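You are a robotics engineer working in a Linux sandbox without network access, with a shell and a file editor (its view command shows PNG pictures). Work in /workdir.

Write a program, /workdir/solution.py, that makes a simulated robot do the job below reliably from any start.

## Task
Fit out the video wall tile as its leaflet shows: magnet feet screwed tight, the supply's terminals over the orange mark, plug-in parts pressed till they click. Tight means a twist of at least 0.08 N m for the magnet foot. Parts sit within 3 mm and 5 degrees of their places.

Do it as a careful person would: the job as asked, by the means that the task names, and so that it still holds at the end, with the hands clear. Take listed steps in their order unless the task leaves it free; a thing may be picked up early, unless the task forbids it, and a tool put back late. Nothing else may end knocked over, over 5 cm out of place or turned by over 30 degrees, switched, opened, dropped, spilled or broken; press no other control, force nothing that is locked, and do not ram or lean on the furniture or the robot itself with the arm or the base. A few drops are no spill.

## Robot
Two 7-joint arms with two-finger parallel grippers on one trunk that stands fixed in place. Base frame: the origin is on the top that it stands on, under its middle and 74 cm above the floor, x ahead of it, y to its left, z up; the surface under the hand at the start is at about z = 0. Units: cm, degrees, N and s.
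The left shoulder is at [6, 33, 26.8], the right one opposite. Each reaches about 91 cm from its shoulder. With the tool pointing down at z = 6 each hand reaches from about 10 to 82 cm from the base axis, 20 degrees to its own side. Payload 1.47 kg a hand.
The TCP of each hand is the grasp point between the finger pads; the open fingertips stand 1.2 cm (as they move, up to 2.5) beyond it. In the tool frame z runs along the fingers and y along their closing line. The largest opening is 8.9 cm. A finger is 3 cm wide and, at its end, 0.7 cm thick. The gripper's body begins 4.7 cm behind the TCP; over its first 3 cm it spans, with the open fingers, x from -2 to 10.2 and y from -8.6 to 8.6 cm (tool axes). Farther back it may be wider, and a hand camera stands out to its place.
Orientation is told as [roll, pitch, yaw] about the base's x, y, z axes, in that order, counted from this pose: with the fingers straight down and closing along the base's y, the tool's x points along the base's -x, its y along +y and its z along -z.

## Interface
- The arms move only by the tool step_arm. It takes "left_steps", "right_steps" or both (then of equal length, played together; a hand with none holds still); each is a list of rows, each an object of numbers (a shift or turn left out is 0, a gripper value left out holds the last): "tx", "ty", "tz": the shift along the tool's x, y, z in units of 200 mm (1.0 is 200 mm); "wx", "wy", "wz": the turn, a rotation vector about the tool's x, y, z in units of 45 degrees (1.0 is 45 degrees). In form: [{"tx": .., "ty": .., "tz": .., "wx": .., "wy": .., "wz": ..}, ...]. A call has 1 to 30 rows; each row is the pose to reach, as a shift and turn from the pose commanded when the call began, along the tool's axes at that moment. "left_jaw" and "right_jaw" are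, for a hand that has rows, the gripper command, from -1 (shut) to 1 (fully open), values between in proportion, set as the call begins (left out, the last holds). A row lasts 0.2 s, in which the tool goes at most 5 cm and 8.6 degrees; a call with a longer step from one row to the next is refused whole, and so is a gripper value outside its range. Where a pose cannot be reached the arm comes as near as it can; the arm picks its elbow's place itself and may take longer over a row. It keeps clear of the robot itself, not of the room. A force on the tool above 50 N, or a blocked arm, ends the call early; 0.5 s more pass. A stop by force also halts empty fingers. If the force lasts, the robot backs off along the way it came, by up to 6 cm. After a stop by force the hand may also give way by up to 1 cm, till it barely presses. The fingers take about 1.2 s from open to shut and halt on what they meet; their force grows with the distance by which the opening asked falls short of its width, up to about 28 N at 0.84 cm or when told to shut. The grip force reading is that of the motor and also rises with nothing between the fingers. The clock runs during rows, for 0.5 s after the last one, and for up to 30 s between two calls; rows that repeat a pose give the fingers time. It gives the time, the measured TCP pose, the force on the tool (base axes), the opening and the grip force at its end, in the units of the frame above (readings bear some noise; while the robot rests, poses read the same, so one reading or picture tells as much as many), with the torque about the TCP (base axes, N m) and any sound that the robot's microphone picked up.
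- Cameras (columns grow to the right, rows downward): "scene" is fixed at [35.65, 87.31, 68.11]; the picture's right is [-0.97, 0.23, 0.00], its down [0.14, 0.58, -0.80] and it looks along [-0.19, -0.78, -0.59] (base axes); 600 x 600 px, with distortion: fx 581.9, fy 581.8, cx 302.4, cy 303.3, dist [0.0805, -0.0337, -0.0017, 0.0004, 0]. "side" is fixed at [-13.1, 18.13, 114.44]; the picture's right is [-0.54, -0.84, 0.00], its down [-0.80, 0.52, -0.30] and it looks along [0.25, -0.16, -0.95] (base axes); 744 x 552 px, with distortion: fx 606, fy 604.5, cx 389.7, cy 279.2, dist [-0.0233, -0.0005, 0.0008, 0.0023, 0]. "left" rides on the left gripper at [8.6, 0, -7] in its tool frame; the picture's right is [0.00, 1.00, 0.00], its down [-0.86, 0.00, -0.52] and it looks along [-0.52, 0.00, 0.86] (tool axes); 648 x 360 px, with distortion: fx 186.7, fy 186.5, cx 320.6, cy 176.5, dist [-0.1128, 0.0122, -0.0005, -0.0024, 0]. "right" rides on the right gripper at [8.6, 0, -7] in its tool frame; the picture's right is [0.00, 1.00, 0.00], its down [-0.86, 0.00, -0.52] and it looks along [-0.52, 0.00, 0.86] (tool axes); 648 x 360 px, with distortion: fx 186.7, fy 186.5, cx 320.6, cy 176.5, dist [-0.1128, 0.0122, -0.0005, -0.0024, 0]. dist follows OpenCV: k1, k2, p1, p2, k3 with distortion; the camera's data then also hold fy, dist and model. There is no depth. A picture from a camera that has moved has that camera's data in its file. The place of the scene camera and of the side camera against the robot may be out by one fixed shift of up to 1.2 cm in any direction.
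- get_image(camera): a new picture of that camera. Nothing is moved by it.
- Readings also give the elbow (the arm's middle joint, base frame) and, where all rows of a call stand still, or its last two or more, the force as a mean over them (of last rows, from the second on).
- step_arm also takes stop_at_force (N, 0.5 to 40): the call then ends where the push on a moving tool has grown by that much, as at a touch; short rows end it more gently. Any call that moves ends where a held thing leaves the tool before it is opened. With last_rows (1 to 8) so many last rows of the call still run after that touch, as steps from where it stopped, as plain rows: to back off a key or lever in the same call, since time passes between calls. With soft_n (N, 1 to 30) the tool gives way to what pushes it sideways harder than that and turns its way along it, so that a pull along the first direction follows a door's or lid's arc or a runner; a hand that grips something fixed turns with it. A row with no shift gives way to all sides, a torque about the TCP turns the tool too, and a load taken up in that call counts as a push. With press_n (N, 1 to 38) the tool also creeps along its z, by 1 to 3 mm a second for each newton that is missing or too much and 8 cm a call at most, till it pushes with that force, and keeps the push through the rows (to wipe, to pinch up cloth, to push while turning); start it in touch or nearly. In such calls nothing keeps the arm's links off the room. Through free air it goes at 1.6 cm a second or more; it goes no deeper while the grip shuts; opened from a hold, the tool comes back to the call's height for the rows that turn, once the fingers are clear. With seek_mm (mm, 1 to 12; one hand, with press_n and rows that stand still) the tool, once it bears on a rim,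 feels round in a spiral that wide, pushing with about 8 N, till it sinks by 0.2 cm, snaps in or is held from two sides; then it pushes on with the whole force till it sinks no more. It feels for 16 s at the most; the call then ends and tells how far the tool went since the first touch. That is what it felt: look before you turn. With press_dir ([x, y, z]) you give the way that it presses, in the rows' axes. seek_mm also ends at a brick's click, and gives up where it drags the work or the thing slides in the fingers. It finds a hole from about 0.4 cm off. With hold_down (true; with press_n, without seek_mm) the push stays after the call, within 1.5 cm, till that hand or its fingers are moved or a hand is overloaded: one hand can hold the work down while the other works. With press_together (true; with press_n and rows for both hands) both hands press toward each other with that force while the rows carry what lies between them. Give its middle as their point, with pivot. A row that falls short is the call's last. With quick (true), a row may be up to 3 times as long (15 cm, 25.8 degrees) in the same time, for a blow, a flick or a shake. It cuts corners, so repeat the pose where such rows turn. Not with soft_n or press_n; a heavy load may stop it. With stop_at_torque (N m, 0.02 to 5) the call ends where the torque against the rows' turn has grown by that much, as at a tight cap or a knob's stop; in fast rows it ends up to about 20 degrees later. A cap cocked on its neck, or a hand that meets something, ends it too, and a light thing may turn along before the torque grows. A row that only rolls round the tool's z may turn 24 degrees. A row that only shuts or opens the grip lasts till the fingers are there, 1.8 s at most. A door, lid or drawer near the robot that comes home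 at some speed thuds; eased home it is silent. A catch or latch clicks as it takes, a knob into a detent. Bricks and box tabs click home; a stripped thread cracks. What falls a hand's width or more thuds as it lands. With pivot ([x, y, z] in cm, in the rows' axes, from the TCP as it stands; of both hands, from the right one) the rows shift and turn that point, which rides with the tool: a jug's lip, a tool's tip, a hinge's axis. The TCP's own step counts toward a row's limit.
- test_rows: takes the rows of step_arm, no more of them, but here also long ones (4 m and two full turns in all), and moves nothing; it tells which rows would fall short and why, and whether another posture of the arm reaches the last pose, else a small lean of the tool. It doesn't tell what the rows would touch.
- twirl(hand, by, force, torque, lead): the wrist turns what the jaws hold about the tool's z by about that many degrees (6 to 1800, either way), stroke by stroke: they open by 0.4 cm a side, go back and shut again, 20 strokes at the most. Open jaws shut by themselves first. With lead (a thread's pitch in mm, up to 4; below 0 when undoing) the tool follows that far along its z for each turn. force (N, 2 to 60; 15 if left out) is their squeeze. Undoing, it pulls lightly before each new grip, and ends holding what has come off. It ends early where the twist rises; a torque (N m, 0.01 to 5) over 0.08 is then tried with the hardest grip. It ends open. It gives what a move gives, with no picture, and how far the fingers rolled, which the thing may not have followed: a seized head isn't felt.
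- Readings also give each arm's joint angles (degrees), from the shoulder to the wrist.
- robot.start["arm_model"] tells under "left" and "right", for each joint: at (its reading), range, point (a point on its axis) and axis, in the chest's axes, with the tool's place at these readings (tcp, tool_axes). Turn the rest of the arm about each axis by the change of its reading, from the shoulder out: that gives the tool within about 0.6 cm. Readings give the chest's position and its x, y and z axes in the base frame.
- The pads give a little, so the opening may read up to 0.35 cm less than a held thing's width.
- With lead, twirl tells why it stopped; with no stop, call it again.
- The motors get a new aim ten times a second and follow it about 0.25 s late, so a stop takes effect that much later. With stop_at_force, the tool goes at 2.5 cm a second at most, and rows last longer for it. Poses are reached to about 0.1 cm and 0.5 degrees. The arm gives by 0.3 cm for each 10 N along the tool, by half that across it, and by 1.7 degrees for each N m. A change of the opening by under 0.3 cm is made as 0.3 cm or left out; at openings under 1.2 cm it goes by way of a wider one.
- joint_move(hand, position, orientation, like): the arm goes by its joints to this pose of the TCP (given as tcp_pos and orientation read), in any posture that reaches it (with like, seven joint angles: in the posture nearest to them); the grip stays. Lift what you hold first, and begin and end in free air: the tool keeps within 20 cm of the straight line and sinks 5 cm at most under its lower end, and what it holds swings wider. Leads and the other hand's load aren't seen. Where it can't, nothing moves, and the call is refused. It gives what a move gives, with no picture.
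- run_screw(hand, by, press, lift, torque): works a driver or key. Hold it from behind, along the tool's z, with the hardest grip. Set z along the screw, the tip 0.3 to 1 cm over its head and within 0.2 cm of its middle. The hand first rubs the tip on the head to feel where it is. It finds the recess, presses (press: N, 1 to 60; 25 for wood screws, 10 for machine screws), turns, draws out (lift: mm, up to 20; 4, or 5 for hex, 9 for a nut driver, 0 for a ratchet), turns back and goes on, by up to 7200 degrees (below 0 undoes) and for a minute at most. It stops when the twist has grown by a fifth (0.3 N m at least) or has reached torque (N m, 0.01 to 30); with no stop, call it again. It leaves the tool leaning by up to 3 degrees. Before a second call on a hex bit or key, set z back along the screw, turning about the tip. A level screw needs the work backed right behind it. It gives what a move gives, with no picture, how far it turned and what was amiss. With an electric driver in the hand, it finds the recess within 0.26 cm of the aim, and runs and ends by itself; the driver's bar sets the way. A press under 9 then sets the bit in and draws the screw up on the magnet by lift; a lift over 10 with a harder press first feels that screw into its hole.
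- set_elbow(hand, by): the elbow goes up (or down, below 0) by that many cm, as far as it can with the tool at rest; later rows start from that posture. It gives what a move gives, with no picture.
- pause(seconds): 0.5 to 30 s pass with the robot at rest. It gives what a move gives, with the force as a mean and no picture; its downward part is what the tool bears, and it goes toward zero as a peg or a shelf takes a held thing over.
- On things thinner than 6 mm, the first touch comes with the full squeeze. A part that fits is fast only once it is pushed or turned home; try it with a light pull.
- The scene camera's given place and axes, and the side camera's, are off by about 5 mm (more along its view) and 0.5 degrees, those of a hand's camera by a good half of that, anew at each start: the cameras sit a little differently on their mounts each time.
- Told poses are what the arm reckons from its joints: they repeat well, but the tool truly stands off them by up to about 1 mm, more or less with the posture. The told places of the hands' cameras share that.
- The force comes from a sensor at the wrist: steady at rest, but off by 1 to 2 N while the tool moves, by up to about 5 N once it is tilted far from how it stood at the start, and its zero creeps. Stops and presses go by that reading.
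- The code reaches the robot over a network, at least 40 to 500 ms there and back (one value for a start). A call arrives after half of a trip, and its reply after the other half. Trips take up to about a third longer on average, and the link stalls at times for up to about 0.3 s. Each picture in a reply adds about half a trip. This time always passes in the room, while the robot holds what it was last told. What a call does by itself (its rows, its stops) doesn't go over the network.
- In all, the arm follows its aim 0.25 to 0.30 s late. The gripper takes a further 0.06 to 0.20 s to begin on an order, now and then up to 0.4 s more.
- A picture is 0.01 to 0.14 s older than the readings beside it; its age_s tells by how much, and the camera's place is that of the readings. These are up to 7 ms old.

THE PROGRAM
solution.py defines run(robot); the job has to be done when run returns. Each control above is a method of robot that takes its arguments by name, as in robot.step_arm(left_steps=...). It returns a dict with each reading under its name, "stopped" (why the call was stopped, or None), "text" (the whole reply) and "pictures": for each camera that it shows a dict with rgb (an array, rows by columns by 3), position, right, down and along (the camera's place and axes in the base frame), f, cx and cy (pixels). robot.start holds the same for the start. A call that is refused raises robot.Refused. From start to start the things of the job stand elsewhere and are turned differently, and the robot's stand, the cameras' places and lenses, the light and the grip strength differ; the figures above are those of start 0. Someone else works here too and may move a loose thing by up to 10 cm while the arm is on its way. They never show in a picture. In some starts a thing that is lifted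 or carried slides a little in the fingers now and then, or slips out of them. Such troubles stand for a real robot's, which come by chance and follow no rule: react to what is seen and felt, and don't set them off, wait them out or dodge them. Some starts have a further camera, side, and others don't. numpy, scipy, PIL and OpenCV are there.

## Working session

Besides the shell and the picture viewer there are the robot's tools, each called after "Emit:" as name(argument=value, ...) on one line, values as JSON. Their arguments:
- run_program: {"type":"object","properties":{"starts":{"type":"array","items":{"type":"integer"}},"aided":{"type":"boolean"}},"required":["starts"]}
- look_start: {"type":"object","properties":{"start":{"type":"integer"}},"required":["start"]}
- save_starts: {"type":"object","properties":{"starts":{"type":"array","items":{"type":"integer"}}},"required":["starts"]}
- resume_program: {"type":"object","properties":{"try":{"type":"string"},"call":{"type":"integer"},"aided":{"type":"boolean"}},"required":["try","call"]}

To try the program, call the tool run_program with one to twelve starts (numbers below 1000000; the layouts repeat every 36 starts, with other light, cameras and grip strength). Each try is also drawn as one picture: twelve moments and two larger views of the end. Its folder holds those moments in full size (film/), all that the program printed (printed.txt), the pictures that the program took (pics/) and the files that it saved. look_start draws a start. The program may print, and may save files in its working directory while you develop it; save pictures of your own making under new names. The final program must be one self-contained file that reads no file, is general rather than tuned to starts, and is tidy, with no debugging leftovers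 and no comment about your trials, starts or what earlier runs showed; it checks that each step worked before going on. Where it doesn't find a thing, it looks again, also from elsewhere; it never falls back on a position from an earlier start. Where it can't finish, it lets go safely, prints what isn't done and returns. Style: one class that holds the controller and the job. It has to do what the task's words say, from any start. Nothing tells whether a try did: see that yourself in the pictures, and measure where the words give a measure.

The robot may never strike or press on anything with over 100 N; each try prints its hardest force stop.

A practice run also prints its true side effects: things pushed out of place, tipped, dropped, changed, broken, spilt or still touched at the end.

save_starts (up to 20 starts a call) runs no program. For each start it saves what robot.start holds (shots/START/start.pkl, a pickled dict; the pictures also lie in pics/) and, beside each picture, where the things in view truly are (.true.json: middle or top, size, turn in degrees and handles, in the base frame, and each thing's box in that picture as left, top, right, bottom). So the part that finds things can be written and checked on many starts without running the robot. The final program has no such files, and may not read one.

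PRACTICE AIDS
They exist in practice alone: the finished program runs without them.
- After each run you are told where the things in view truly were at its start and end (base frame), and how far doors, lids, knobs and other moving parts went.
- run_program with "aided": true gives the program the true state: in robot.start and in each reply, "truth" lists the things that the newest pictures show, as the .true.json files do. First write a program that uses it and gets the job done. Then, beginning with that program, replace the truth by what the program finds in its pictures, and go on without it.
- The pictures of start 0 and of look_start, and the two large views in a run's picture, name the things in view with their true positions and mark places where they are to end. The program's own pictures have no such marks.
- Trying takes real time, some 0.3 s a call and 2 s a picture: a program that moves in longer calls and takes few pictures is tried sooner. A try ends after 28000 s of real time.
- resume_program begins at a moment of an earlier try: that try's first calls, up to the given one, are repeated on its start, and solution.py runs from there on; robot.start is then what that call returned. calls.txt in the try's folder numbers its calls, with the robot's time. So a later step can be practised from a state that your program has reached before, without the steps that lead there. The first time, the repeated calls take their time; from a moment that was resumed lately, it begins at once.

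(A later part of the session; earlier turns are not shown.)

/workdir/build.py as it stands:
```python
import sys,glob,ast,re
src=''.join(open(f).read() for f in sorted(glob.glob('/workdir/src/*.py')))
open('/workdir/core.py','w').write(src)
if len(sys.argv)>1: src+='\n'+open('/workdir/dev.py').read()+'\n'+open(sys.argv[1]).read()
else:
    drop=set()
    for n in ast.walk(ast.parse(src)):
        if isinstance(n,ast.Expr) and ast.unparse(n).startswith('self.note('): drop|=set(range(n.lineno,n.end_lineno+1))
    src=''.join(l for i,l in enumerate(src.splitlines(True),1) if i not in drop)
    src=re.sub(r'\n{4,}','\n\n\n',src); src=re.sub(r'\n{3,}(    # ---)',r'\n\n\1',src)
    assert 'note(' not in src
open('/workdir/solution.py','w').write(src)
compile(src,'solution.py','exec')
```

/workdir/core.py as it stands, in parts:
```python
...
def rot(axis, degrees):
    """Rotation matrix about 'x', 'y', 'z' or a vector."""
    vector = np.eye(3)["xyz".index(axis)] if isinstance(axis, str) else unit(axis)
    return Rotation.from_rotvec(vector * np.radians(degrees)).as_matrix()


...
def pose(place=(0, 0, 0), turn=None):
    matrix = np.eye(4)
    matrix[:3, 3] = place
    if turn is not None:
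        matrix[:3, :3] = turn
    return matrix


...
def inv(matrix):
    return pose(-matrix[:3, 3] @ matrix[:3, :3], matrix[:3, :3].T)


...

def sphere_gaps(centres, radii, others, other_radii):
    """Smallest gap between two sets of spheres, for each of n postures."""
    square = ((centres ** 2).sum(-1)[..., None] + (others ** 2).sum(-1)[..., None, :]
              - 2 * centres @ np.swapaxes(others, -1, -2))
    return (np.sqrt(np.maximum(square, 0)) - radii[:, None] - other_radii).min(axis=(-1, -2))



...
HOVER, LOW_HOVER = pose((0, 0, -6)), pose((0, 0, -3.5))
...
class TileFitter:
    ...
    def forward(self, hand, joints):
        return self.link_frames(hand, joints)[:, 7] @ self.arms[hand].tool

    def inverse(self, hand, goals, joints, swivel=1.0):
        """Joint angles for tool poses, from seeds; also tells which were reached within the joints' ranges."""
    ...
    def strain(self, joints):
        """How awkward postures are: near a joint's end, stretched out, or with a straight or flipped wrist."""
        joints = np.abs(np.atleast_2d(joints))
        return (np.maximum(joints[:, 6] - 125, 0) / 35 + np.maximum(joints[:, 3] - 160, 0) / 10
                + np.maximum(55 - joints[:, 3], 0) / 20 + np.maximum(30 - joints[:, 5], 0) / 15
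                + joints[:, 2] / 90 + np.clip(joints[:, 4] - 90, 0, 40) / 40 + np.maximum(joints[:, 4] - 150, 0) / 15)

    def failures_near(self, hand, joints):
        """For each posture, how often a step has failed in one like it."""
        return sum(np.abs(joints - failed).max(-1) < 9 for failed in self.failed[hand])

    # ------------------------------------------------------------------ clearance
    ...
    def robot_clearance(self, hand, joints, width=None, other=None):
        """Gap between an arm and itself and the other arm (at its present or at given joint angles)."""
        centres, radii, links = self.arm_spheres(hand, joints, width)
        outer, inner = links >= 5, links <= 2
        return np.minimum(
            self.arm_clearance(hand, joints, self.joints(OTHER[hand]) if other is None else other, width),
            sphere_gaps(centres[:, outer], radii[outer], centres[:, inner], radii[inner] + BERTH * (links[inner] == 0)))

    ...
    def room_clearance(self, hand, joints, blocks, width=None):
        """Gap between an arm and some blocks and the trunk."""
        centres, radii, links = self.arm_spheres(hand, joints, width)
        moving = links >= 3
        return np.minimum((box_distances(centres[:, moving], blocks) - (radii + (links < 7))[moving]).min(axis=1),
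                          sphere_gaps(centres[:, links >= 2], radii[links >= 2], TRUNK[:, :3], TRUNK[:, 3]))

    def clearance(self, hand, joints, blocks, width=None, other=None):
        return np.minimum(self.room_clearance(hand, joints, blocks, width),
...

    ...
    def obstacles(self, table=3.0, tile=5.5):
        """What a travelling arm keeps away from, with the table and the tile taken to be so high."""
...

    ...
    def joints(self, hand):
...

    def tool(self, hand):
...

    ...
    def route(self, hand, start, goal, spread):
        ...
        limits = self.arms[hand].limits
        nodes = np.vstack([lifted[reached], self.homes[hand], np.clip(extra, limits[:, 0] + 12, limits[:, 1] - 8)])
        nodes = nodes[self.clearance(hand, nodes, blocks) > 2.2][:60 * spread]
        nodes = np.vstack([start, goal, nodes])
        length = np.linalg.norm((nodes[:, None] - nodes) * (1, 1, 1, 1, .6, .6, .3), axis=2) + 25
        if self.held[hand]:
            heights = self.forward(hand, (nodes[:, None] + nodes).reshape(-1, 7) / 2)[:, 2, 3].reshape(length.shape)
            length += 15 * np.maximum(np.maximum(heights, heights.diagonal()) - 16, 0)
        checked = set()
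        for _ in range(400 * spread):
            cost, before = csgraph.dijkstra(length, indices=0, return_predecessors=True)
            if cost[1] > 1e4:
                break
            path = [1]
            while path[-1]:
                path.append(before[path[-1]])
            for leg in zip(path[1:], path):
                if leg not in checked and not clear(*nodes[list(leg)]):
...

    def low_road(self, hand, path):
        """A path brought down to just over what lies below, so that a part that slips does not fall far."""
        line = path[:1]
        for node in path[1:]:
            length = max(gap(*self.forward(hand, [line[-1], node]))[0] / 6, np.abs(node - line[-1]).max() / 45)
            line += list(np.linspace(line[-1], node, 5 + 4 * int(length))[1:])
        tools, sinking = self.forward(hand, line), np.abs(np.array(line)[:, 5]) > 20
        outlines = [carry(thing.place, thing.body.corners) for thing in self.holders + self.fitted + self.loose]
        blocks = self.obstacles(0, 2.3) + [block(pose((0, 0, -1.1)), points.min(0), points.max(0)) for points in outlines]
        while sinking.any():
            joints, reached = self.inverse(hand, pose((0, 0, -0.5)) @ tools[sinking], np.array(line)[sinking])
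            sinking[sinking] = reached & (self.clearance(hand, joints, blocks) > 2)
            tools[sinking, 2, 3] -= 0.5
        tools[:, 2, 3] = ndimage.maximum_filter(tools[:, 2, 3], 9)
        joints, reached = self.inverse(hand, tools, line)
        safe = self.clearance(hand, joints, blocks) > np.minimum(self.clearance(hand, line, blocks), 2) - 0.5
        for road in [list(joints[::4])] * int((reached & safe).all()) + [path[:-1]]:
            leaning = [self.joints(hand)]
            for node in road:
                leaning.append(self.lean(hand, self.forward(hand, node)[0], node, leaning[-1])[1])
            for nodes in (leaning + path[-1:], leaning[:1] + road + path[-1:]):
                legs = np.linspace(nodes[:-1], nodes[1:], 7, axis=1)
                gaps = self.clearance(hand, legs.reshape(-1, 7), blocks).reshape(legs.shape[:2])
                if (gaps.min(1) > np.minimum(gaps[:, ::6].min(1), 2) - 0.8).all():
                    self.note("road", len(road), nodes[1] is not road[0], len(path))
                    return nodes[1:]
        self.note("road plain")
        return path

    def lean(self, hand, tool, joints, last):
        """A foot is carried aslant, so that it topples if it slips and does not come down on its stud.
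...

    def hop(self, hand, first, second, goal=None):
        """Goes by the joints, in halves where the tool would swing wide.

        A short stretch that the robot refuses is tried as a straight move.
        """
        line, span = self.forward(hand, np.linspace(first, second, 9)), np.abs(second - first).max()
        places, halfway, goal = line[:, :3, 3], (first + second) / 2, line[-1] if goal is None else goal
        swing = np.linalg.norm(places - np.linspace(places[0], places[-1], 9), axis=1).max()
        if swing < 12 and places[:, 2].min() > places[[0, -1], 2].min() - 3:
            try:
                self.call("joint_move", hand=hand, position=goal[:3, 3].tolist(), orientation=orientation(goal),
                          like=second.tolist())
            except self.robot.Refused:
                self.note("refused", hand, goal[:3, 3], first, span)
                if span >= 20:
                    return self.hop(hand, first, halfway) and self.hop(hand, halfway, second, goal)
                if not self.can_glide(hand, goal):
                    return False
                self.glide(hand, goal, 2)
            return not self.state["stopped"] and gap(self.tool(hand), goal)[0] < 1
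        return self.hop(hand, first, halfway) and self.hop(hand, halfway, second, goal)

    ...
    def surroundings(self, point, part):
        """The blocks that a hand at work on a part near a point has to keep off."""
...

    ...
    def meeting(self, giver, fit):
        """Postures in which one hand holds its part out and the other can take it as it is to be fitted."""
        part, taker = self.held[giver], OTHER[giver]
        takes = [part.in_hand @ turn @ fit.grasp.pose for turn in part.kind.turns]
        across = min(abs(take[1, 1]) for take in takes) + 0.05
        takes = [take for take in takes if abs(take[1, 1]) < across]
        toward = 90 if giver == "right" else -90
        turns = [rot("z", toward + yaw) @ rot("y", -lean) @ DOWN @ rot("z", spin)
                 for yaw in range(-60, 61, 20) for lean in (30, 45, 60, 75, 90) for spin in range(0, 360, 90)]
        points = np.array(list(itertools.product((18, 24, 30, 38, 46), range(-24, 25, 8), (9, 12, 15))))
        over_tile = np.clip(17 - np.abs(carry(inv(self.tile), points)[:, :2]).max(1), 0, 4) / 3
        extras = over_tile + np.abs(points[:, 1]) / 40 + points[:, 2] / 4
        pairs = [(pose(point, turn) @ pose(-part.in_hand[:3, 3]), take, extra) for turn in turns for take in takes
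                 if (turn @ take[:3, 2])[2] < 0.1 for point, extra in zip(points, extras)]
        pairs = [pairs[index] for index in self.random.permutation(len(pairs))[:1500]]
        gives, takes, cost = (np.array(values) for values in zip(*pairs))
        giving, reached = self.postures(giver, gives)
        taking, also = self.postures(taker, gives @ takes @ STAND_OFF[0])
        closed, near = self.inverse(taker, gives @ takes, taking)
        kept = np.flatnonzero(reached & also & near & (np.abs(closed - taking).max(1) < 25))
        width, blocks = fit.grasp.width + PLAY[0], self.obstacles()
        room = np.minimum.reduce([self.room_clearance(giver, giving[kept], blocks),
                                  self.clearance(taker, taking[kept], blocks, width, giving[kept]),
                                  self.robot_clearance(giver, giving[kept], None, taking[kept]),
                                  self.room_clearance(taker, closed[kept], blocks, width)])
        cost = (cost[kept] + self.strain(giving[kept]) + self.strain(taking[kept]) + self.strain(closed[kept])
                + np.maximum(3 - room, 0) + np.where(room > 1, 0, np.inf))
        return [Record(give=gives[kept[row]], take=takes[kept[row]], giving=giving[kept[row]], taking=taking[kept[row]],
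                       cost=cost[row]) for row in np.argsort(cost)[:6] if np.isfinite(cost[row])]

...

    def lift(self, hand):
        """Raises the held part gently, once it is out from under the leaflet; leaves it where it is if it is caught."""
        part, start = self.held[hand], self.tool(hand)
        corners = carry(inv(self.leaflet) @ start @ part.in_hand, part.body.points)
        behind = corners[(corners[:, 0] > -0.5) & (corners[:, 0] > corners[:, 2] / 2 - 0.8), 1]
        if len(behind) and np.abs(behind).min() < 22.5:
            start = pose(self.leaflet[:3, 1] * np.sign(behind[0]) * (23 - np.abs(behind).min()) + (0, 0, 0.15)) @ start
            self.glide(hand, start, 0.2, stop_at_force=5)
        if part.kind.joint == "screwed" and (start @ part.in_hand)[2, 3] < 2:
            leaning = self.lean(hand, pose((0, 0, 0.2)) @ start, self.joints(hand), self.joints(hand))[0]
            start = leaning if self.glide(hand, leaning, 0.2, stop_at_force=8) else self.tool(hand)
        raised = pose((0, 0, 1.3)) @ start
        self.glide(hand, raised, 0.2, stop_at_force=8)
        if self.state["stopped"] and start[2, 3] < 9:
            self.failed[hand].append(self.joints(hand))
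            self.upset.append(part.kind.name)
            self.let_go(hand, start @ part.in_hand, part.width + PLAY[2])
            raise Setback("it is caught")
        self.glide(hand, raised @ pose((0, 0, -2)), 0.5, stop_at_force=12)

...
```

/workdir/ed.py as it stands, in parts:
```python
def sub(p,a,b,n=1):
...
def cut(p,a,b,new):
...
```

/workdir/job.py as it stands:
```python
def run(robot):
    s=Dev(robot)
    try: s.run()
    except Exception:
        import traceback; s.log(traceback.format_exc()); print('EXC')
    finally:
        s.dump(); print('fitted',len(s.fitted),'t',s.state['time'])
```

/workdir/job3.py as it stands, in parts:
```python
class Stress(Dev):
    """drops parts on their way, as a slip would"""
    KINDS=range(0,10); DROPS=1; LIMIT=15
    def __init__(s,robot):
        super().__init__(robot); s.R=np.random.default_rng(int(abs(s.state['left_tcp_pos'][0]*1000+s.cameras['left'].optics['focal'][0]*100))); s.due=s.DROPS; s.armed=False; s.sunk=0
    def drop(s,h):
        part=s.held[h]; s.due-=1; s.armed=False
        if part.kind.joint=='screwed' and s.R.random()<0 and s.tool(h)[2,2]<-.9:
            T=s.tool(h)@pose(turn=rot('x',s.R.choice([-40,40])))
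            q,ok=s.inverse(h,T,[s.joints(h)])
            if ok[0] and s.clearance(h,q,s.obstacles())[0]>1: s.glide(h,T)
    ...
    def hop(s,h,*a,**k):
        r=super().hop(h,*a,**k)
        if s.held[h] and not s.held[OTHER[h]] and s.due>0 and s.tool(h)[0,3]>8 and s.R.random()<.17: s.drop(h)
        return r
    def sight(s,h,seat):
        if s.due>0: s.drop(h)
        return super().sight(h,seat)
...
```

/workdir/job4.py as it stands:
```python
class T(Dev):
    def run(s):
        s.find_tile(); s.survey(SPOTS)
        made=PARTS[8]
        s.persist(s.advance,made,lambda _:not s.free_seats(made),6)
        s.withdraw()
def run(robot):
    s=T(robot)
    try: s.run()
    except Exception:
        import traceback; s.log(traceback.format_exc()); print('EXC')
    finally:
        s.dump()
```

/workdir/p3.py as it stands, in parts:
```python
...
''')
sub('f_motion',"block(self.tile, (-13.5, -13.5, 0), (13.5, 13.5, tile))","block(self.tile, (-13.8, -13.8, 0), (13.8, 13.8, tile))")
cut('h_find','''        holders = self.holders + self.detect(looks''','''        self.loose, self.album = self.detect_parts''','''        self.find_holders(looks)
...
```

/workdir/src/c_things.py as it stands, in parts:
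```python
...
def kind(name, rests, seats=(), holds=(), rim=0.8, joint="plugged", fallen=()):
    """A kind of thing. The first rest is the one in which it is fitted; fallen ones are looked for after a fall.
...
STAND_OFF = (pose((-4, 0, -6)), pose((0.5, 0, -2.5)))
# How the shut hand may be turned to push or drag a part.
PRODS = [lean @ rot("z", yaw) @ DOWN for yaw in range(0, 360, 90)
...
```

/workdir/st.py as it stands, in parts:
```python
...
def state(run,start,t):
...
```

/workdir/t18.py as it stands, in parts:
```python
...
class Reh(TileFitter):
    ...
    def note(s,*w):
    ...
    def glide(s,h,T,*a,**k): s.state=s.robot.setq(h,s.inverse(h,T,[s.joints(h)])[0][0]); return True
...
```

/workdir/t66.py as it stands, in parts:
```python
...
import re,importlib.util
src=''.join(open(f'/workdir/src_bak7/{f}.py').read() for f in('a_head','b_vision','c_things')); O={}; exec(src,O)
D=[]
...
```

```bash
cd /workdir && cp -r src src_bak9 && cat ed.py && cat > e6.py <<'E'
from ed import *
sub('c_things','''# How the shut hand may be turned''','''# The axis of a foot that is carried aslant: three steps of lean, each to twelve sides.
LEANS = np.array([rot("z", yaw) @ rot("y", angle) @ Z for angle in (20, 40, 60) for yaw in range(0, 360, 30)])
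# How the shut hand may be turned'''.replace('@ Z)','@ Z').replace('@ Z for','@ (0, 0, 1) for'))
sub('a_head','''def sphere_gaps(''','''def shortest(length, clear, tries):
    """The shortest chain from node 0 to node 1 whose legs are all clear, or None."""
    checked = set()
    for _ in range(tries):
        cost, before = csgraph.dijkstra(length, indices=0, return_predecessors=True)
        if np.isinf(cost[1]):
            break
        chain = [1]
        while chain[-1]:
            chain.append(before[chain[-1]])
        for leg in zip(chain[1:], chain):
            if leg not in checked and not clear(*leg):
                length[leg] = length[leg[::-1]] = np.inf
                break
            checked.add(leg)
        else:
            return chain[-2::-1]
    return None


def sphere_gaps(''')
cut('f_motion','''        checked = set()
''','''    def low_road(''','''        chain = shortest(length, lambda first, second: clear(nodes[first], nodes[second]), 400 * spread)
        return chain and list(nodes[chain])

''')
cut('f_motion','''        for road in [list(joints[::4])]''','''    def hop(''','''        return ((reached & safe).all() and self.follow(hand, joints[::4], path[-1], blocks)
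                or self.follow(hand, path[:-1], path[-1], blocks) or path)

    def follow(self, hand, road, goal, blocks):
        """The postures in which a held part goes along a road to a goal, or None.

        A foot is carried aslant, so that it falls on its side if it slips and does not come down on its stud.
        """
        part, stages = self.held[hand], [[node] for node in road]
        for stage in stages if part.kind.joint == "screwed" else ():
            options, room = self.leanings(hand, stage[0], blocks)
            stage += list(options[room > 1.5])
        nodes = np.vstack([self.joints(hand), goal, *stages])
        number = np.r_[0, len(road) - 1, np.repeat(range(len(road)), [len(stage) for stage in stages])]
        apart = np.abs(number[:, None] - number)
        effort = np.abs((nodes[:, None] - nodes) * (1, 1, 1, 1, .6, .6, .3)).max(2) + 12 + 20 * apart
        first, second = np.nonzero((apart < 2) & (effort < 100))
        upright = (self.forward(hand, (nodes[first] + nodes[second]) / 2) @ part.in_hand)[:, 2, 2]
        length = np.where(apart < 2, 9 * effort, np.inf)
        length[first, second] = effort[first, second] * np.interp(upright, (0.55, 0.75), (1, 5))

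        def clear(*leg):
            gaps = self.clearance(hand, np.linspace(*nodes[list(leg)], 7), blocks)
            return gaps.min() > min(gaps[0], gaps[-1], 2) - 0.8

        chain = shortest(length + 12 * self.strain(nodes), clear, 80)
        self.note("road", len(road), chain and np.degrees(np.arccos((self.forward(hand, nodes[chain]) @ part.in_hand)[:, 2, 2].clip(-1, 1))).round()) if part.kind.joint == "screwed" else None
        return chain and list(nodes[chain])

    def leanings(self, hand, joints, blocks):
        """Postures that hold a foot aslant, a little above where a given one holds it, and the room that they leave."""
        in_hand = self.held[hand].in_hand
        place = self.forward(hand, joints)[0] @ in_hand
        tools = [pose(place[:3, 3] + 1.9 * np.arccos(axis[2]) * Z,
                      rot(np.cross(place[:3, 2], axis), np.degrees(np.arccos(min(place[:3, 2] @ axis, 1)))) @ place[:3, :3])
                 for axis in LEANS] @ inv(in_hand)
        options, reached = self.inverse(hand, tools, [joints] * len(tools))
        room = np.minimum(self.room_clearance(hand, options, blocks), self.robot_clearance(hand, options) - 2.5)
        return options, np.where(reached & (np.abs(options - joints).max(1) < 110), room, -1)

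''')
sub('j_hand','''        if part.kind.joint == "screwed" and (start @ part.in_hand)[2, 3] < 2:
            leaning = self.lean(hand, pose((0, 0, 0.2)) @ start, self.joints(hand), self.joints(hand))[0]
            start = leaning if self.glide(hand, leaning, 0.2, stop_at_force=8) else self.tool(hand)
''','''        place = start @ part.in_hand
        if part.kind.joint == "screwed" and place[2, 3] < 2 and place[2, 2] > 0.9:
            start = self.tip_foot(hand)
''')
sub('j_hand','''    def lift(self, hand):''','''    def tip_foot(self, hand):
        """Leans a foot over as it leaves the table, as far as there is room; gives the tool's pose."""
        blocks = self.obstacles(0, 0) + self.surroundings(self.tool(hand)[:3, 3], self.held[hand])
        options, room = self.leanings(hand, self.joints(hand), blocks)
        room = np.minimum.accumulate(room.reshape(3, -1)).ravel()
        cost = 15 * LEANS[:, 2] + self.strain(options) + np.abs(options - self.joints(hand)).max(1) / 40
        if room.max() > 0.2:
            best = np.where(room > 0.2, cost, np.inf).argmin()
            self.glide(hand, self.forward(hand, options[best])[0] @ inv(self.forward(hand, self.joints(hand))[0]) @ self.tool(hand), 0.4, stop_at_force=9)
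        self.note("tipped", np.degrees(np.arccos((self.tool(hand) @ self.held[hand].in_hand)[2, 2].clip(-1, 1))), self.state["stopped"])
        return self.tool(hand)

    def lift(self, hand):''')
sub('f_motion','''        """For each posture, how often a step has failed in one like it."""
        return sum(np.abs(joints - failed).max(-1) < 9 for failed in self.failed[hand])
''','''        """For each posture, how often a step has failed in one like it; less so if the hand was rolled another way."""
        near = [np.abs(joints - failed) < 9 for failed in self.failed[hand]]
        return sum(0.7 * alike.all(-1) + 0.3 * alike[..., :6].all(-1) for alike in near)
''')
sub('i_plan','''        pairs = [(pose(point, turn) @ pose(-part.in_hand[:3, 3]), take, extra) for turn in turns for take in takes
''','''        on_stud = 2 * (part.kind.joint == "screwed")
        pairs = [(pose(point, turn) @ pose(-part.in_hand[:3, 3]), take, extra + on_stud * (turn[2] @ part.in_hand[:3, 2] > 0.6))
                 for turn in turns for take in takes
''')
E
python3 e6.py && grep -n "LEANS =" -A1 src/c_things.py && cat t18.py | head -60; cat fake.py | head -50
```

```text
def sub(p,a,b,n=1):
    p='/workdir/src/'+p+'.py' if '.' not in p else p
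    s=open(p).read(); assert s.count(a)>=1,(p,a); open(p,'w').write(s.replace(a,b) if n==0 else s.replace(a,b,n))
def cut(p,a,b,new):
    p='/workdir/src/'+p+'.py' if '.' not in p else p
    s=open(p).read(); i=s.index(a); j=s.index(b,i) if b else len(s); open(p,'w').write(s[:i]+new+s[j:])
82:LEANS = np.array([rot("z", yaw) @ rot("y", angle) @ (0, 0, 1) for angle in (20, 40, 60) for yaw in range(0, 360, 30)])
83-# How the shut hand may be turned to push or drag a part.
"""kinematic rehearsal of the whole job on true layouts"""
from vt import *
from world import *
import world as W
from multiprocessing import Pool
class Reh(TileFitter):
    def log(s,*w): 
        if 'fitted' not in str(w[-1]): s.out.append(' '.join(map(str,w)))
    def note(s,*w):
        if w[0]=='road plain' or w[0]=='road' and w[1]==w[3]-1 and w[1]<3: s.out.append(w[0])
        if w[0]=='tight': s.out.append(f'tight {w[1]:.1f} {w[2]:.1f}')
        if w[0]=='no travel' and 0: s.out.append(f'NT {w[1][0]} {s.joints(w[1]).round().astype(int)}>{w[3].round().astype(int)}')
    def see(s,h): return s.viewpoint(h,s.joints(h),s.joints(OTHER[h]))
    def set_jaws(s,h,o): s.robot.st[h+'_width']=o; s.state=s.robot.st
    def can_glide(s,*a): return True
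    def glide(s,h,T,*a,**k): s.state=s.robot.setq(h,s.inverse(h,T,[s.joints(h)])[0][0]); return True
    def call(s,name,**a):
        if s.held[a['hand']]: s.zs.append(carry(s.tool(a['hand'])@s.held[a['hand']].in_hand,s.held[a['hand']].body.corners)[:,2].min())
        s.state=getattr(s.robot,name)(**a); return s.state
    def survey(s,spots,sought=None):
        if sought: raise Setback('lost')
        n=sum(bool(s.look_at(carry(s.tile,(*p,0)),30)) for p in spots)
        if n<len(spots): s.out.append(f'survey {n}')
    def examine(s,t):
        a=s.look_at(middle(t),19) or s.look_at(middle(t),28)
        if not a: t.like-=.3; raise Setback('no view')
        b=s.look_at(middle(t),17,[a.hand],[a]) or s.look_at(middle(t),20,unlike=[a])
        if not b or np.degrees(np.arccos(unit(a.camera[:3,3]-middle(t))@unit(b.camera[:3,3]-middle(t))))<15: s.out.append(f'poor views {t.kind.name}')
        t.like=.75-.02*s.setbacks; return t
    def take(s,p,w,a):
        s.set_jaws(w.hand,p.kind and w.opening); s.reach(w,p.place); s.set_jaws(w.hand,w.grasp.width); s.n+=1
        if w.cost>6: s.out.append(f'{p.kind.name} take {w.cost:.1f}')
        s.held[w.hand]=p; p.in_hand=inv(w.pose); p.asked=0; p.width=w.grasp.width; s.loose=[x for x in s.loose if x is not p]; s.lift(w.hand)
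    def let_go(s,h,P,o): p=s.held[h]; p.place=P; p.like=2; s.loose.append(p); s.held[h]=None; s.set_jaws(h,o); s.glide(h,s.tool(h)@HOVER)
    def put_down(s,h,first=()):
        p=s.held[h]; super().put_down(h,first); p.place=pose((0,0,.5))@p.place; p.tilted=False
    def hand_over(s,g,fit):
        p,t=s.held[g],OTHER[g]; s.set_jaws(t,fit.grasp.width+1.5)
        for o in s.meeting(g,fit):
            if s.go(g,o.giving,o.give) and s.travel(t,o.taking,o.give@o.take@STAND_OFF[0]): break
        else: raise Setback('no meet')
        s.glide(t,o.give@o.take); s.set_jaws(t,fit.grasp.width); s.held[t]=Record(**{**vars(p),'rest':p.kind.rests[0],'body':p.kind.body,'in_hand':inv(o.take)@p.in_hand,'width':fit.grasp.width}); s.held[g]=None; s.glide(g,s.tool(g)@pose((0,0,-9)))
    def calibrate_both(s): pass
    def install(s,h):
        p=s.held[h]; seat,w=min([(st,s.ways_down(h,s.tile@st)) for st in s.free_seats(p.kind)],key=lambda e:e[1][0].cost if e[1] else 99)
        if not w: raise Setback('cannot be fitted as held')
        if w[0].cost>4.5: s.out.append(f'{p.kind.name} fit {w[0].cost:.1f}')
        s.reach(w[0],s.tile@seat); s.held[h]=None; p.place=s.tile@seat; s.tick_off(p,seat)
    def find_tile(s): pass
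    def shove(s,p):
        o=s.shoves(p); s.out.append(f'SHOVE {p.kind.name} {o and o[0].shift.round()}')
        if not o: raise Setback('no shove')
        s.reach(o[0].way,o[0].place); p.place=pose(o[0].shift)@p.place
    def lift(s,h): s.glide(h,s.tool(h)@LOW_HOVER)
def one(a):
    n,flip=a; k=world(n,flip); k.__class__=Reh; k.out=[]; k.zs=[]; k.n=0; t0=time.time(); N=len(k.loose)
    for kd in PARTS: 
        m=sum(p.kind is kd for p in k.loose)
        if m<len(kd.seats): k.fitted+=[Record(body=kd.body,place=k.tile@st,seat=st) for st in kd.seats[m:]]
    k.run()
"""kinematic stand-in for the robot, to test planning offline"""
import pickle,copy,numpy as np
from core import *
class Fake:
    class Refused(Exception): pass
    def __init__(s,n):
        s.start=pickle.load(open(f'/workdir/shots/{n}/start.pkl','rb')); s.st=dict(s.start); s.k=TileFitter(s); s.n=0
    def setq(s,h,q):
        T=s.k.forward(h,q)[0]; s.st=dict(s.st); s.st[h+'_joint angles']=list(q); s.st[h+'_tcp_pos']=list(T[:3,3]); s.st[h+'_orientation']=list(Rotation.from_matrix(T[:3,:3]@DOWN).as_euler('xyz',degrees=True)); s.st['stopped']=None; s.st['time']+=2; return s.st
    def joint_move(s,hand,position,orientation,like): s.n+=1; return s.setq(hand,s.k.inverse(hand,pose(position,Rotation.from_euler('xyz',orientation,degrees=True).as_matrix()@DOWN),[like])[0][0])
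    def pause(s,seconds): return s.st
    def get_image(s,camera): return dict(pictures=s.start['pictures'])
```

```bash
cd /workdir && cat > e6.py <<'E'
from ed import *
sub('j_hand','''            self.glide(hand, self.forward(hand, options[best])[0] @ inv(self.forward(hand, self.joints(hand))[0]) @ self.tool(hand), 0.4, stop_at_force=9)
''','''            now, then = self.forward(hand, [self.joints(hand), options[best]])
            self.glide(hand, self.tool(hand) @ inv(now) @ then, 0.4, stop_at_force=9)
''')
sub('f_motion','''np.linspace(*nodes[list(leg)], 7), blocks)''','''np.linspace(*nodes[list(leg)], 2 + int(effort[leg] / 6)), blocks)''')
sub('t18.py','''        if w[0]=='road plain' or w[0]=='road' and w[1]==w[3]-1 and w[1]<3: s.out.append(w[0])''','''        if w[0]=='road': s.out.append('R'+(' '.join(f'{x:.0f}' for x in w[2]) if w[2] is not None else 'NONE'))
        if w[0]=='tipped': s.out.append(f'T{w[1]:.0f}')''')
sub('t18.py','''    def lift(s,h): s.glide(h,s.tool(h)@LOW_HOVER)''','''    def lift(s,h):
        P=s.tool(h)@s.held[h].in_hand
        if s.held[h].kind.joint=='screwed' and P[2,2]>.9: s.tip_foot(h)
        s.glide(h,pose((0,0,1.3))@s.tool(h)@pose((0,0,-2)))''')
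E
python3 e6.py; tail -12 t18.py; python3 build.py job.py
```

```text
        s.glide(h,pose((0,0,1.3))@s.tool(h)@pose((0,0,-2)))
def one(a):
    n,flip=a; k=world(n,flip); k.__class__=Reh; k.out=[]; k.zs=[]; k.n=0; t0=time.time(); N=len(k.loose)
    for kd in PARTS: 
        m=sum(p.kind is kd for p in k.loose)
        if m<len(kd.seats): k.fitted+=[Record(body=kd.body,place=k.tile@st,seat=st) for st in kd.seats[m:]]
    k.run()
    from collections import Counter
    return f"{n}/{flip} {time.time()-t0:.0f}s picks {k.n}/{N} hops {k.robot.n} z {np.percentile(k.zs,[0,25,50,75,90,100]).round(1)} "+'; '.join(f'{a}'+(f' x{c}' if c>1 else '') for a,c in Counter(k.out).items() if a!='the tile is fitted out')
if __name__=='__main__':
    with Pool(2) as P:
        for r in P.imap(one,eval(sys.argv[1])): print(r,flush=True)
```

```bash
cd /workdir && export OMP_NUM_THREADS=1 OPENBLAS_NUM_THREADS=1; time python3 t18.py "[(n,0) for n in range(0,12)]" 2>&1 | cut -c1-600
```

```text
0/0 47s picks 18/15 hops 295 z [ 2.9  6.1  7.   9.1  9.9 15.2] survey 9; T60 x4; R60 60 60 60 60 60 60 60 60 60 60 40 0; R60 60 60 60 60 40 0; R60 60 60 60 0; R60 60 60 60 60 60 0
1/0 61s picks 18/15 hops 318 z [ 2.5  5.8  6.6  9.2 11.3 19.4] survey 9; tight 5.2 99.0; T60 x4; R60 60 60 40 0; R60 60 60 0; magnet foot: there is no free way for the arm; R60 60 60 60 60 60 60 60 60 78 83 86 87 88 60 60 60 60 60 60 60 60 60 60 60 60 40 42; R60 60 60 60 60 60 60 60 60 40 0; R60 60 60 60 60 60 60 40 60 40 0
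2/0 35s picks 18/15 hops 300 z [ 2.4  5.6  6.8  8.6  9.3 12.1] T60 x4; R62 64 65 64 62 60 60 60 60 40 0; R60 60 60 60 60 60 60 40 60 40 0; R61 63 64 64 60 60 60 60 60 0; R60 60 60 60 60 40 0
3/0 55s picks 18/15 hops 294 z [ 2.5  4.8  6.5  8.3  9.3 12.4] T60 x3; R60 60 60 60 60 60 0; R60 60 60 40 0; T40; R60 24 18 11 5 0; R60 60 60 60 40 0
4/0 57s picks 16/15 hops 268 z [ 2.6  5.1  6.7  8.8  9.9 12.5] T60 x3; R60 60 0; T20; R20 40 60 60 60 60 60 40 60 60 60 60 60 60 60 40 0; R60 60 60 60 40 0; R53 60 60 60 60 60 60 60 60 40 0
5/0 38s picks 17/15 hops 259 z [ 2.5  5.   6.5  8.   9.5 13. ] T60 x4; R60 60 60 60 0; R60 60 60 60 60 40 0 x2; R60 60 60 60 60 60 60 40 0
6/0 34s picks 17/15 hops 258 z [ 2.4  5.5  6.7  9.3 11.7 19.1] T60 x4; R60 60 60 40 0; R60 60 60 60 60 40 0; R60 60 60 60 60 60 60 60 0; magnet foot fit 5.7; R60 60 60 60 60 60 60 40 20 0
7/0 28s picks 16/15 hops 251 z [ 2.7  4.6  6.6  7.6  9.3 11.6] T60 x4; R60 60 60 60 60 60 0; R53 60 60 60 60 60 60 0; R60 60 60 60 60 40 0; R60 60 40 0
8/0 38s picks 16/15 hops 240 z [ 2.7  6.   6.6  9.2 10.2 12. ] T60 x4; R60 60 40 0; R60 64 65 64 60 60 60 60 40 0; R60 60 60 60 0; R60 60 60 60 60 40 0
9/0 52s picks 17/15 hops 265 z [ 2.6  4.7  6.6  8.6  9.3 14. ] T60 x3; R36 0; R60 40 20 20 0; R79 68 60; R60 60 60 60 60 60 60 60 60 60 0; magnet foot fit 6.1; R60 60 60 60 60 40 60 40 40 60 60 60 0; power supply fit 4.9
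10/0 41s picks 18/15 hops 320 z [ 2.2  5.2  7.1  9.2 11.4 23.6] poor views magnet foot; T60 x4; R60 60 40 25 60 60 20 60 60 60 60 60 60 60 60 60 0; R60 60 60 60 0; R53 60 60 60 60 60 60 0; R60 40 0
11/0 45s picks 18/15 hops 304 z [ 2.7  4.6  6.4  7.4  9.3 11.7] T60 x4; R54 60 60 60 60 60 60 60 60 60 0; R60 60 60 40 60 60 60 40 0; R60 60 60 60 60 0; R60 60 40 0
real	4m41.379s
user	8m11.619s
sys	0m31.292s
```

```bash
cd /workdir && sed -e 's/KINDS=range(0,10); DROPS=1/KINDS=range(0,1); DROPS=2/' -e 's/s.R.random()<.17: s.drop(h)/abs(s.held[h].in_hand[2,2])>.7 and s.R.random()<.3 and (s.tool(h)@s.held[h].in_hand)[2,2]<.62: s.drop(h)/' -e 's/if s.due>0: s.drop(h)$/pass/' -e 's/for made in PARTS: s.due=0; s.persist(s.free_tight_spot.*/s.calibrate_both()/' job3.py > job4.py && diff job3.py job4.py; python3 build.py job4.py
```

```text
3c3
<     KINDS=range(0,10); DROPS=1; LIMIT=15
---
>     KINDS=range(0,1); DROPS=2; LIMIT=15
24c24
<         if s.held[h] and not s.held[OTHER[h]] and s.due>0 and s.tool(h)[0,3]>8 and s.R.random()<.17: s.drop(h)
---
>         if s.held[h] and not s.held[OTHER[h]] and s.due>0 and s.tool(h)[0,3]>8 and abs(s.held[h].in_hand[2,2])>.7 and s.R.random()<.3 and (s.tool(h)@s.held[h].in_hand)[2,2]<.62: s.drop(h)
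27c27
<         if s.due>0: s.drop(h)
---
>         pass
35c35
<         for made in PARTS: s.due=0; s.persist(s.free_tight_spot,made,lambda moved:not moved,4)
---
>         s.calibrate_both()
```

Emit:
run_program(starts=[0,1,3,5,9,13], aided=true)

```text
start 0: the program ran to its end; ended at 892 s after 499 calls; force stops 0; side effects: none; picture: runs/066_start0/film.png
truly, at the start (base frame, cm): power supply middle [3.6, -16.5, 1.5], turned 55.0 degrees; hub cover middle [27.8, -31.1, 1.5], turned -95.0 degrees; magnet foot middle [54.5, 21.3, 1.2], turned -119.0 degrees; magnet foot middle [8.3, 16.2, 1.2], turned -174.0 degrees; magnet foot middle [29.8, 23.0, 1.2], turned -123.0 degrees; magnet foot middle [13.2, 16.2, 1.2], turned -156.0 degrees; locating pin middle [17.2, 34.8, 0.7], turned 54.0 degrees; locating pin middle [10.6, 24.3, 0.7], turned -157.0 degrees; side lock middle [46.0, 33.7, 0.8], turned -79.0 degrees; side lock middle [13.2, 1.1, 0.8], turned -3.0 degrees; power inlet middle [39.2, -37.2, 1.4], turned -96.0 degrees; power outlet middle [40.0, -26.7, 1.4], turned 93.0 degrees; carrying handle middle [34.1, 34.1, 0.7], turned -15.0 degrees; hub board middle [60.3, -36.9, 0.9], turned -52.0 degrees; receiving card middle [38.5, -48.6, 0.8], turned 37.0 degrees; tile leaflet middle [57.1, -3.9, 13.3], turned -90.0 degrees
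truly, at the end (base frame, cm): power supply middle [3.6, -16.5, 1.5], turned 55.0 degrees; hub cover middle [27.8, -31.1, 1.5], turned -95.0 degrees; magnet foot middle [41.5, -14.1, 4.2], turned 81.0 degrees; magnet foot middle [41.6, 6.1, 4.2], turned 23.0 degrees; magnet foot middle [21.3, -14.0, 4.2], turned -162.0 degrees; magnet foot middle [21.4, 6.2, 4.3], turned 150.0 degrees; locating pin middle [17.2, 34.8, 0.7], turned 54.0 degrees; locating pin middle [10.6, 24.3, 0.7], turned -157.0 degrees; side lock middle [46.0, 33.7, 0.8], turned -79.0 degrees; side lock middle [13.2, 1.1, 0.8], turned -3.0 degrees; power inlet middle [39.2, -37.2, 1.4], turned -96.0 degrees; power outlet middle [40.0, -26.7, 1.4], turned 93.0 degrees; carrying handle middle [34.1, 34.1, 0.7], turned -15.0 degrees; hub board middle [60.3, -36.9, 0.9], turned -52.0 degrees; receiving card middle [38.5, -48.6, 0.8], turned 37.0 degrees; narrow led module middle [23.9, 60.0, 6.4], turned -90.0 degrees

start 1: the program ran to its end; ended at 1856 s after 950 calls; force stops 0; side effects: none; picture: runs/066_start1/film.png
truly, at the start (base frame, cm): power supply middle [27.7, -46.0, 1.5], turned -37.0 degrees; hub cover middle [14.5, -61.7, 1.5], turned 131.0 degrees; magnet foot middle [7.3, -12.3, 1.2], turned -171.0 degrees; magnet foot middle [44.7, -7.3, 1.2], turned -31.0 degrees; magnet foot middle [0.0, -10.5, 1.2], turned -20.0 degrees; magnet foot middle [25.7, 16.9, 1.2], turned 65.0 degrees; locating pin middle [1.6, -22.2, 0.7], turned -111.0 degrees; locating pin middle [13.8, -26.7, 0.7], turned 45.0 degrees; side lock middle [33.1, 15.6, 0.8], turned -114.0 degrees; side lock middle [32.4, -6.8, 0.8], turned 11.0 degrees; power inlet middle [35.9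, -55.3, 1.4], turned 96.0 degrees; power outlet middle [28.5, -55.3, 1.4], turned 115.0 degrees; carrying handle middle [57.4, 7.5, 0.7], turned 80.0 degrees; hub board middle [34.2, -66.2, 0.9], turned 123.0 degrees; receiving card middle [46.8, -64.9, 0.8], turned 31.0 degrees; lock holder middle [38.5, 3.0, 0.7], turned -90.0 degrees
truly, at the end (base frame, cm): power supply middle [27.7, -46.0, 1.5], turned -37.0 degrees; hub cover middle [14.5, -61.7, 1.5], turned 131.0 degrees; magnet foot middle [41.5, -34.1, 4.3], turned 40.0 degrees; magnet foot middle [46.8, -16.4, 1.0], turned 176.0 degrees; magnet foot middle [41.5, -13.9, 4.2], turned -163.0 degrees; magnet foot middle [21.3, -13.8, 4.2], turned 115.0 degrees; locating pin middle [1.6, -22.2, 0.7], turned -111.0 degrees; locating pin middle [13.8, -26.7, 0.7], turned 45.0 degrees; side lock middle [33.1, 15.6, 0.8], turned -114.0 degrees; side lock middle [32.4, -6.8, 0.8], turned 11.0 degrees; power inlet middle [35.9, -55.3, 1.4], turned 96.0 degrees; power outlet middle [28.5, -55.3, 1.4], turned 115.0 degrees; carrying handle middle [57.4, 7.5, 0.7], turned 80.0 degrees; hub board middle [34.2, -66.2, 0.9], turned 123.0 degrees; receiving card middle [46.8, -64.9, 0.8], turned 31.0 degrees

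start 3: the program ran to its end; ended at 1360 s after 766 calls; force stops 0; side effects: none; picture: runs/066_start3/film.png
truly, at the start (base frame, cm): power supply middle [20.3, -49.0, 1.5], turned -14.0 degrees; hub cover middle [38.3, -42.5, 1.5], turned 99.0 degrees; magnet foot middle [11.1, 20.0, 1.2], turned 120.0 degrees; magnet foot middle [8.8, -12.2, 1.2], turned 58.0 degrees; magnet foot middle [15.9, -28.1, 1.2], turned -113.0 degrees; magnet foot middle [20.0, -23.2, 1.2], turned 114.0 degrees; locating pin middle [18.8, 4.8, 0.7], turned -115.0 degrees; locating pin middle [42.5, 23.4, 0.7], turned -115.0 degrees; side lock middle [59.6, 9.0, 0.8], turned -88.0 degrees; side lock middle [11.8, -1.6, 0.8], turned -103.0 degrees; power inlet middle [52.3, -47.0, 1.4], turned -56.0 degrees; power outlet middle [22.3, -59.3, 1.4], turned 112.0 degrees; carrying handle middle [15.9, -14.4, 0.7], turned -96.0 degrees; hub board middle [64.7, -50.7, 0.9], turned -5.0 degrees; receiving card middle [50.5, -61.0, 0.8], turned 32.0 degrees; tile leaflet middle [62.4, -19.0, 13.3], turned -90.0 degrees
truly, at the end (base frame, cm): power supply middle [20.3, -49.0, 1.5], turned -14.0 degrees; hub cover middle [38.3, -42.5, 1.5], turned 99.0 degrees; magnet foot middle [46.6, -8.9, 4.2], turned -112.0 degrees; magnet foot middle [26.4, -29.1, 4.2], turned 35.0 degrees; magnet foot middle [46.6, -29.1, 4.2], turned -109.0 degrees; magnet foot middle [26.4, -8.9, 4.2], turned 85.0 degrees; locating pin middle [18.8, 4.8, 0.7], turned -115.0 degrees; locating pin middle [42.5, 23.4, 0.7], turned -115.0 degrees; side lock middle [59.6, 9.0, 0.8], turned -88.0 degrees; side lock middle [11.8, -1.6, 0.8], turned -103.0 degrees; power inlet middle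 [52.3, -47.0, 1.4], turned -56.0 degrees; power outlet middle [22.3, -59.3, 1.4], turned 112.0 degrees; carrying handle middle [15.6, -14.4, 0.7], turned -100.0 degrees; hub board middle [64.7, -50.7, 0.9], turned -5.0 degrees; receiving card middle [50.5, -61.0, 0.8], turned 32.0 degrees; narrow led module middle [28.9, 45.0, 6.4], turned -90.0 degrees

start 5: the program ran to its end; ended at 1730 s after 864 calls; force stops 0; side effects: none; picture: runs/066_start5/film.png
truly, at the start (base frame, cm): power supply middle [40.2, -59.0, 1.5], turned 163.0 degrees; hub cover middle [38.7, -41.7, 1.5], turned -87.0 degrees; magnet foot middle [16.1, 14.0, 1.2], turned 54.0 degrees; magnet foot middle [30.0, 21.6, 1.2], turned 78.0 degrees; magnet foot middle [13.3, -5.6, 1.2], turned 123.0 degrees; magnet foot middle [17.2, -11.9, 1.2], turned 13.0 degrees; locating pin middle [15.8, -17.1, 0.7], turned 9.0 degrees; locating pin middle [36.2, -1.2, 0.7], turned -75.0 degrees; side lock middle [43.8, -2.0, 0.8], turned 176.0 degrees; side lock middle [56.3, 20.6, 0.8], turned 161.0 degrees; power inlet middle [15.3, -44.7, 1.4], turned -113.0 degrees; power outlet middle [47.5, -38.9, 1.4], turned 127.0 degrees; carrying handle middle [59.7, 8.6, 0.7], turned 139.0 degrees; hub board middle [30.6, -43.3, 0.9], turned 89.0 degrees; receiving card middle [17.0, -64.4, 0.8], turned -136.0 degrees; lock holder middle [43.5, 8.0, 0.7], turned -90.0 degrees
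truly, at the end (base frame, cm): power supply middle [40.2, -59.0, 1.5], turned 163.0 degrees; hub cover middle [38.7, -41.7, 1.5], turned -87.0 degrees; magnet foot middle [26.4, -29.1, 4.2], turned 20.0 degrees; magnet foot middle [26.3, -8.9, 4.2], turned 21.0 degrees; magnet foot middle [46.5, -8.9, 4.2], turned 17.0 degrees; magnet foot middle [64.9, 12.2, 1.0], turned -109.0 degrees; locating pin middle [15.8, -17.1, 0.7], turned 9.0 degrees; locating pin middle [36.2, -1.2, 0.7], turned -75.0 degrees; side lock middle [43.8, -2.0, 0.8], turned 176.0 degrees; side lock middle [56.3, 20.6, 0.8], turned 161.0 degrees; power inlet middle [15.3, -44.7, 1.4], turned -113.0 degrees; power outlet middle [47.5, -38.9, 1.4], turned 127.0 degrees; carrying handle middle [15.4, 6.0, 0.7], turned 90.0 degrees; hub board middle [30.6, -43.3, 0.9], turned 89.0 degrees; receiving card middle [17.0, -64.4, 0.8], turned -136.0 degrees; lock holder middle [43.5, 8.0, 0.7], turned -90.0 degrees
EXC

start 9: the program ran to its end; ended at 1663 s after 919 calls; force stops 0; side effects: none; picture: runs/066_start9/film.png
truly, at the start (base frame, cm): power supply middle [6.1, -55.9, 1.5], turned 115.0 degrees; hub cover middle [39.7, -56.1, 1.5], turned -2.0 degrees; magnet foot middle [15.2, -40.3, 1.2], turned -130.0 degrees; magnet foot middle [12.0, -23.6, 1.2], turned 96.0 degrees; magnet foot middle [25.9, 2.1, 1.0], turned 3.0 degrees; magnet foot middle [32.3, 7.2, 1.2], turned 151.0 degrees; locating pin middle [27.4, -19.2, 0.7], turned 9.0 degrees; locating pin middle [11.5, -5.2, 0.7], turned 29.0 degrees; side lock middle [5.6, -16.3, 0.8], turned -141.0 degrees; side lock middle [22.3, 6.3, 0.8], turned -89.0 degrees; power inlet middle [39.7,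 -71.4, 1.4], turned 90.0 degrees; power outlet middle [57.1, -64.4, 1.4], turned -12.0 degrees; carrying handle middle [49.5, -9.4, 0.9], turned -63.0 degrees; hub board middle [18.0, -56.9, 0.9], turned -69.0 degrees; receiving card middle [23.1, -83.9, 0.8], turned 69.0 degrees; lock holder middle [38.5, -7.0, 0.7], turned -90.0 degrees
truly, at the end (base frame, cm): power supply middle [6.1, -55.9, 1.5], turned 115.0 degrees; hub cover middle [39.7, -56.1, 1.5], turned -2.0 degrees; magnet foot middle [46.5, -39.0, 1.0], turned -90.0 degrees; magnet foot middle [41.5, -44.1, 4.2], turned 89.0 degrees; magnet foot middle [41.6, -23.9, 4.2], turned 39.0 degrees; magnet foot middle [21.4, -23.9, 4.2], turned 11.0 degrees; locating pin middle [27.4, -19.5, 0.7], turned -81.0 degrees; locating pin middle [11.5, -5.2, 0.7], turned 29.0 degrees; side lock middle [5.6, -16.3, 0.8], turned -141.0 degrees; side lock middle [22.3, 6.3, 0.8], turned -89.0 degrees; power inlet middle [39.7, -71.4, 1.4], turned 90.0 degrees; power outlet middle [57.1, -64.4, 1.4], turned -12.0 degrees; carrying handle middle [49.5, -9.4, 0.9], turned -63.0 degrees; hub board middle [18.0, -56.9, 0.9], turned -69.0 degrees; receiving card middle [23.1, -83.9, 0.8], turned 69.0 degrees; corner post middle [32.3, 67.0, 7.5], turned -90.0 degrees

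start 13: the program ran to its end; ended at 1511 s after 770 calls; force stops 0; side effects: none; picture: runs/066_start13/film.png
truly, at the start (base frame, cm): power supply middle [30.5, -69.9, 1.5], turned 120.0 degrees; hub cover middle [17.9, -49.6, 1.5], turned 2.0 degrees; magnet foot middle [10.2, -17.0, 1.2], turned -37.0 degrees; magnet foot middle [18.6, -20.2, 1.2], turned -83.0 degrees; magnet foot middle [27.7, -13.2, 1.2], turned -149.0 degrees; magnet foot middle [54.3, -5.5, 1.2], turned -99.0 degrees; locating pin middle [20.7, -37.1, 0.6], turned 128.0 degrees; locating pin middle [9.2, -12.5, 0.7], turned -158.0 degrees; side lock middle [41.4, 10.5, 0.8], turned 88.0 degrees; side lock middle [13.6, 5.8, 0.8], turned -54.0 degrees; power inlet middle [32.5, -48.3, 1.4], turned 106.0 degrees; power outlet middle [40.5, -50.2, 1.4], turned -68.0 degrees; carrying handle middle [40.3, -12.6, 0.7], turned 176.0 degrees; hub board middle [49.4, -71.2, 0.9], turned -17.0 degrees; receiving card middle [52.0, -58.8, 0.8], turned 12.0 degrees; lock holder middle [43.5, -2.0, 0.7], turned -90.0 degrees
truly, at the end (base frame, cm): power supply middle [30.5, -69.9, 1.5], turned 120.0 degrees; hub cover middle [17.9, -49.6, 1.5], turned 2.0 degrees; magnet foot middle [46.5, -39.2, 4.2], turned -6.0 degrees; magnet foot middle [26.4, -18.9, 4.2], turned 58.0 degrees; magnet foot middle [46.6, -19.0, 4.2], turned -143.0 degrees; magnet foot middle [51.7, -32.7, 1.0], turned 170.0 degrees; locating pin middle [20.7, -37.1, 0.6], turned 128.0 degrees; locating pin middle [9.2, -12.5, 0.7], turned -158.0 degrees; side lock middle [41.4, 10.5, 0.8], turned 88.0 degrees; side lock middle [13.6, 5.8, 0.8], turned -54.0 degrees; power inlet middle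 [32.5, -48.3, 1.4], turned 106.0 degrees; power outlet middle [40.5, -50.2, 1.4], turned -68.0 degrees; carrying handle middle [40.3, -12.6, 0.7], turned 176.0 degrees; hub board middle [49.4, -71.2, 0.9], turned -17.0 degrees; receiving card middle [52.0, -58.8, 0.8], turned 12.0 degrees; narrow led module middle [28.9, 35.0, 6.4], turned -90.0 degrees
```

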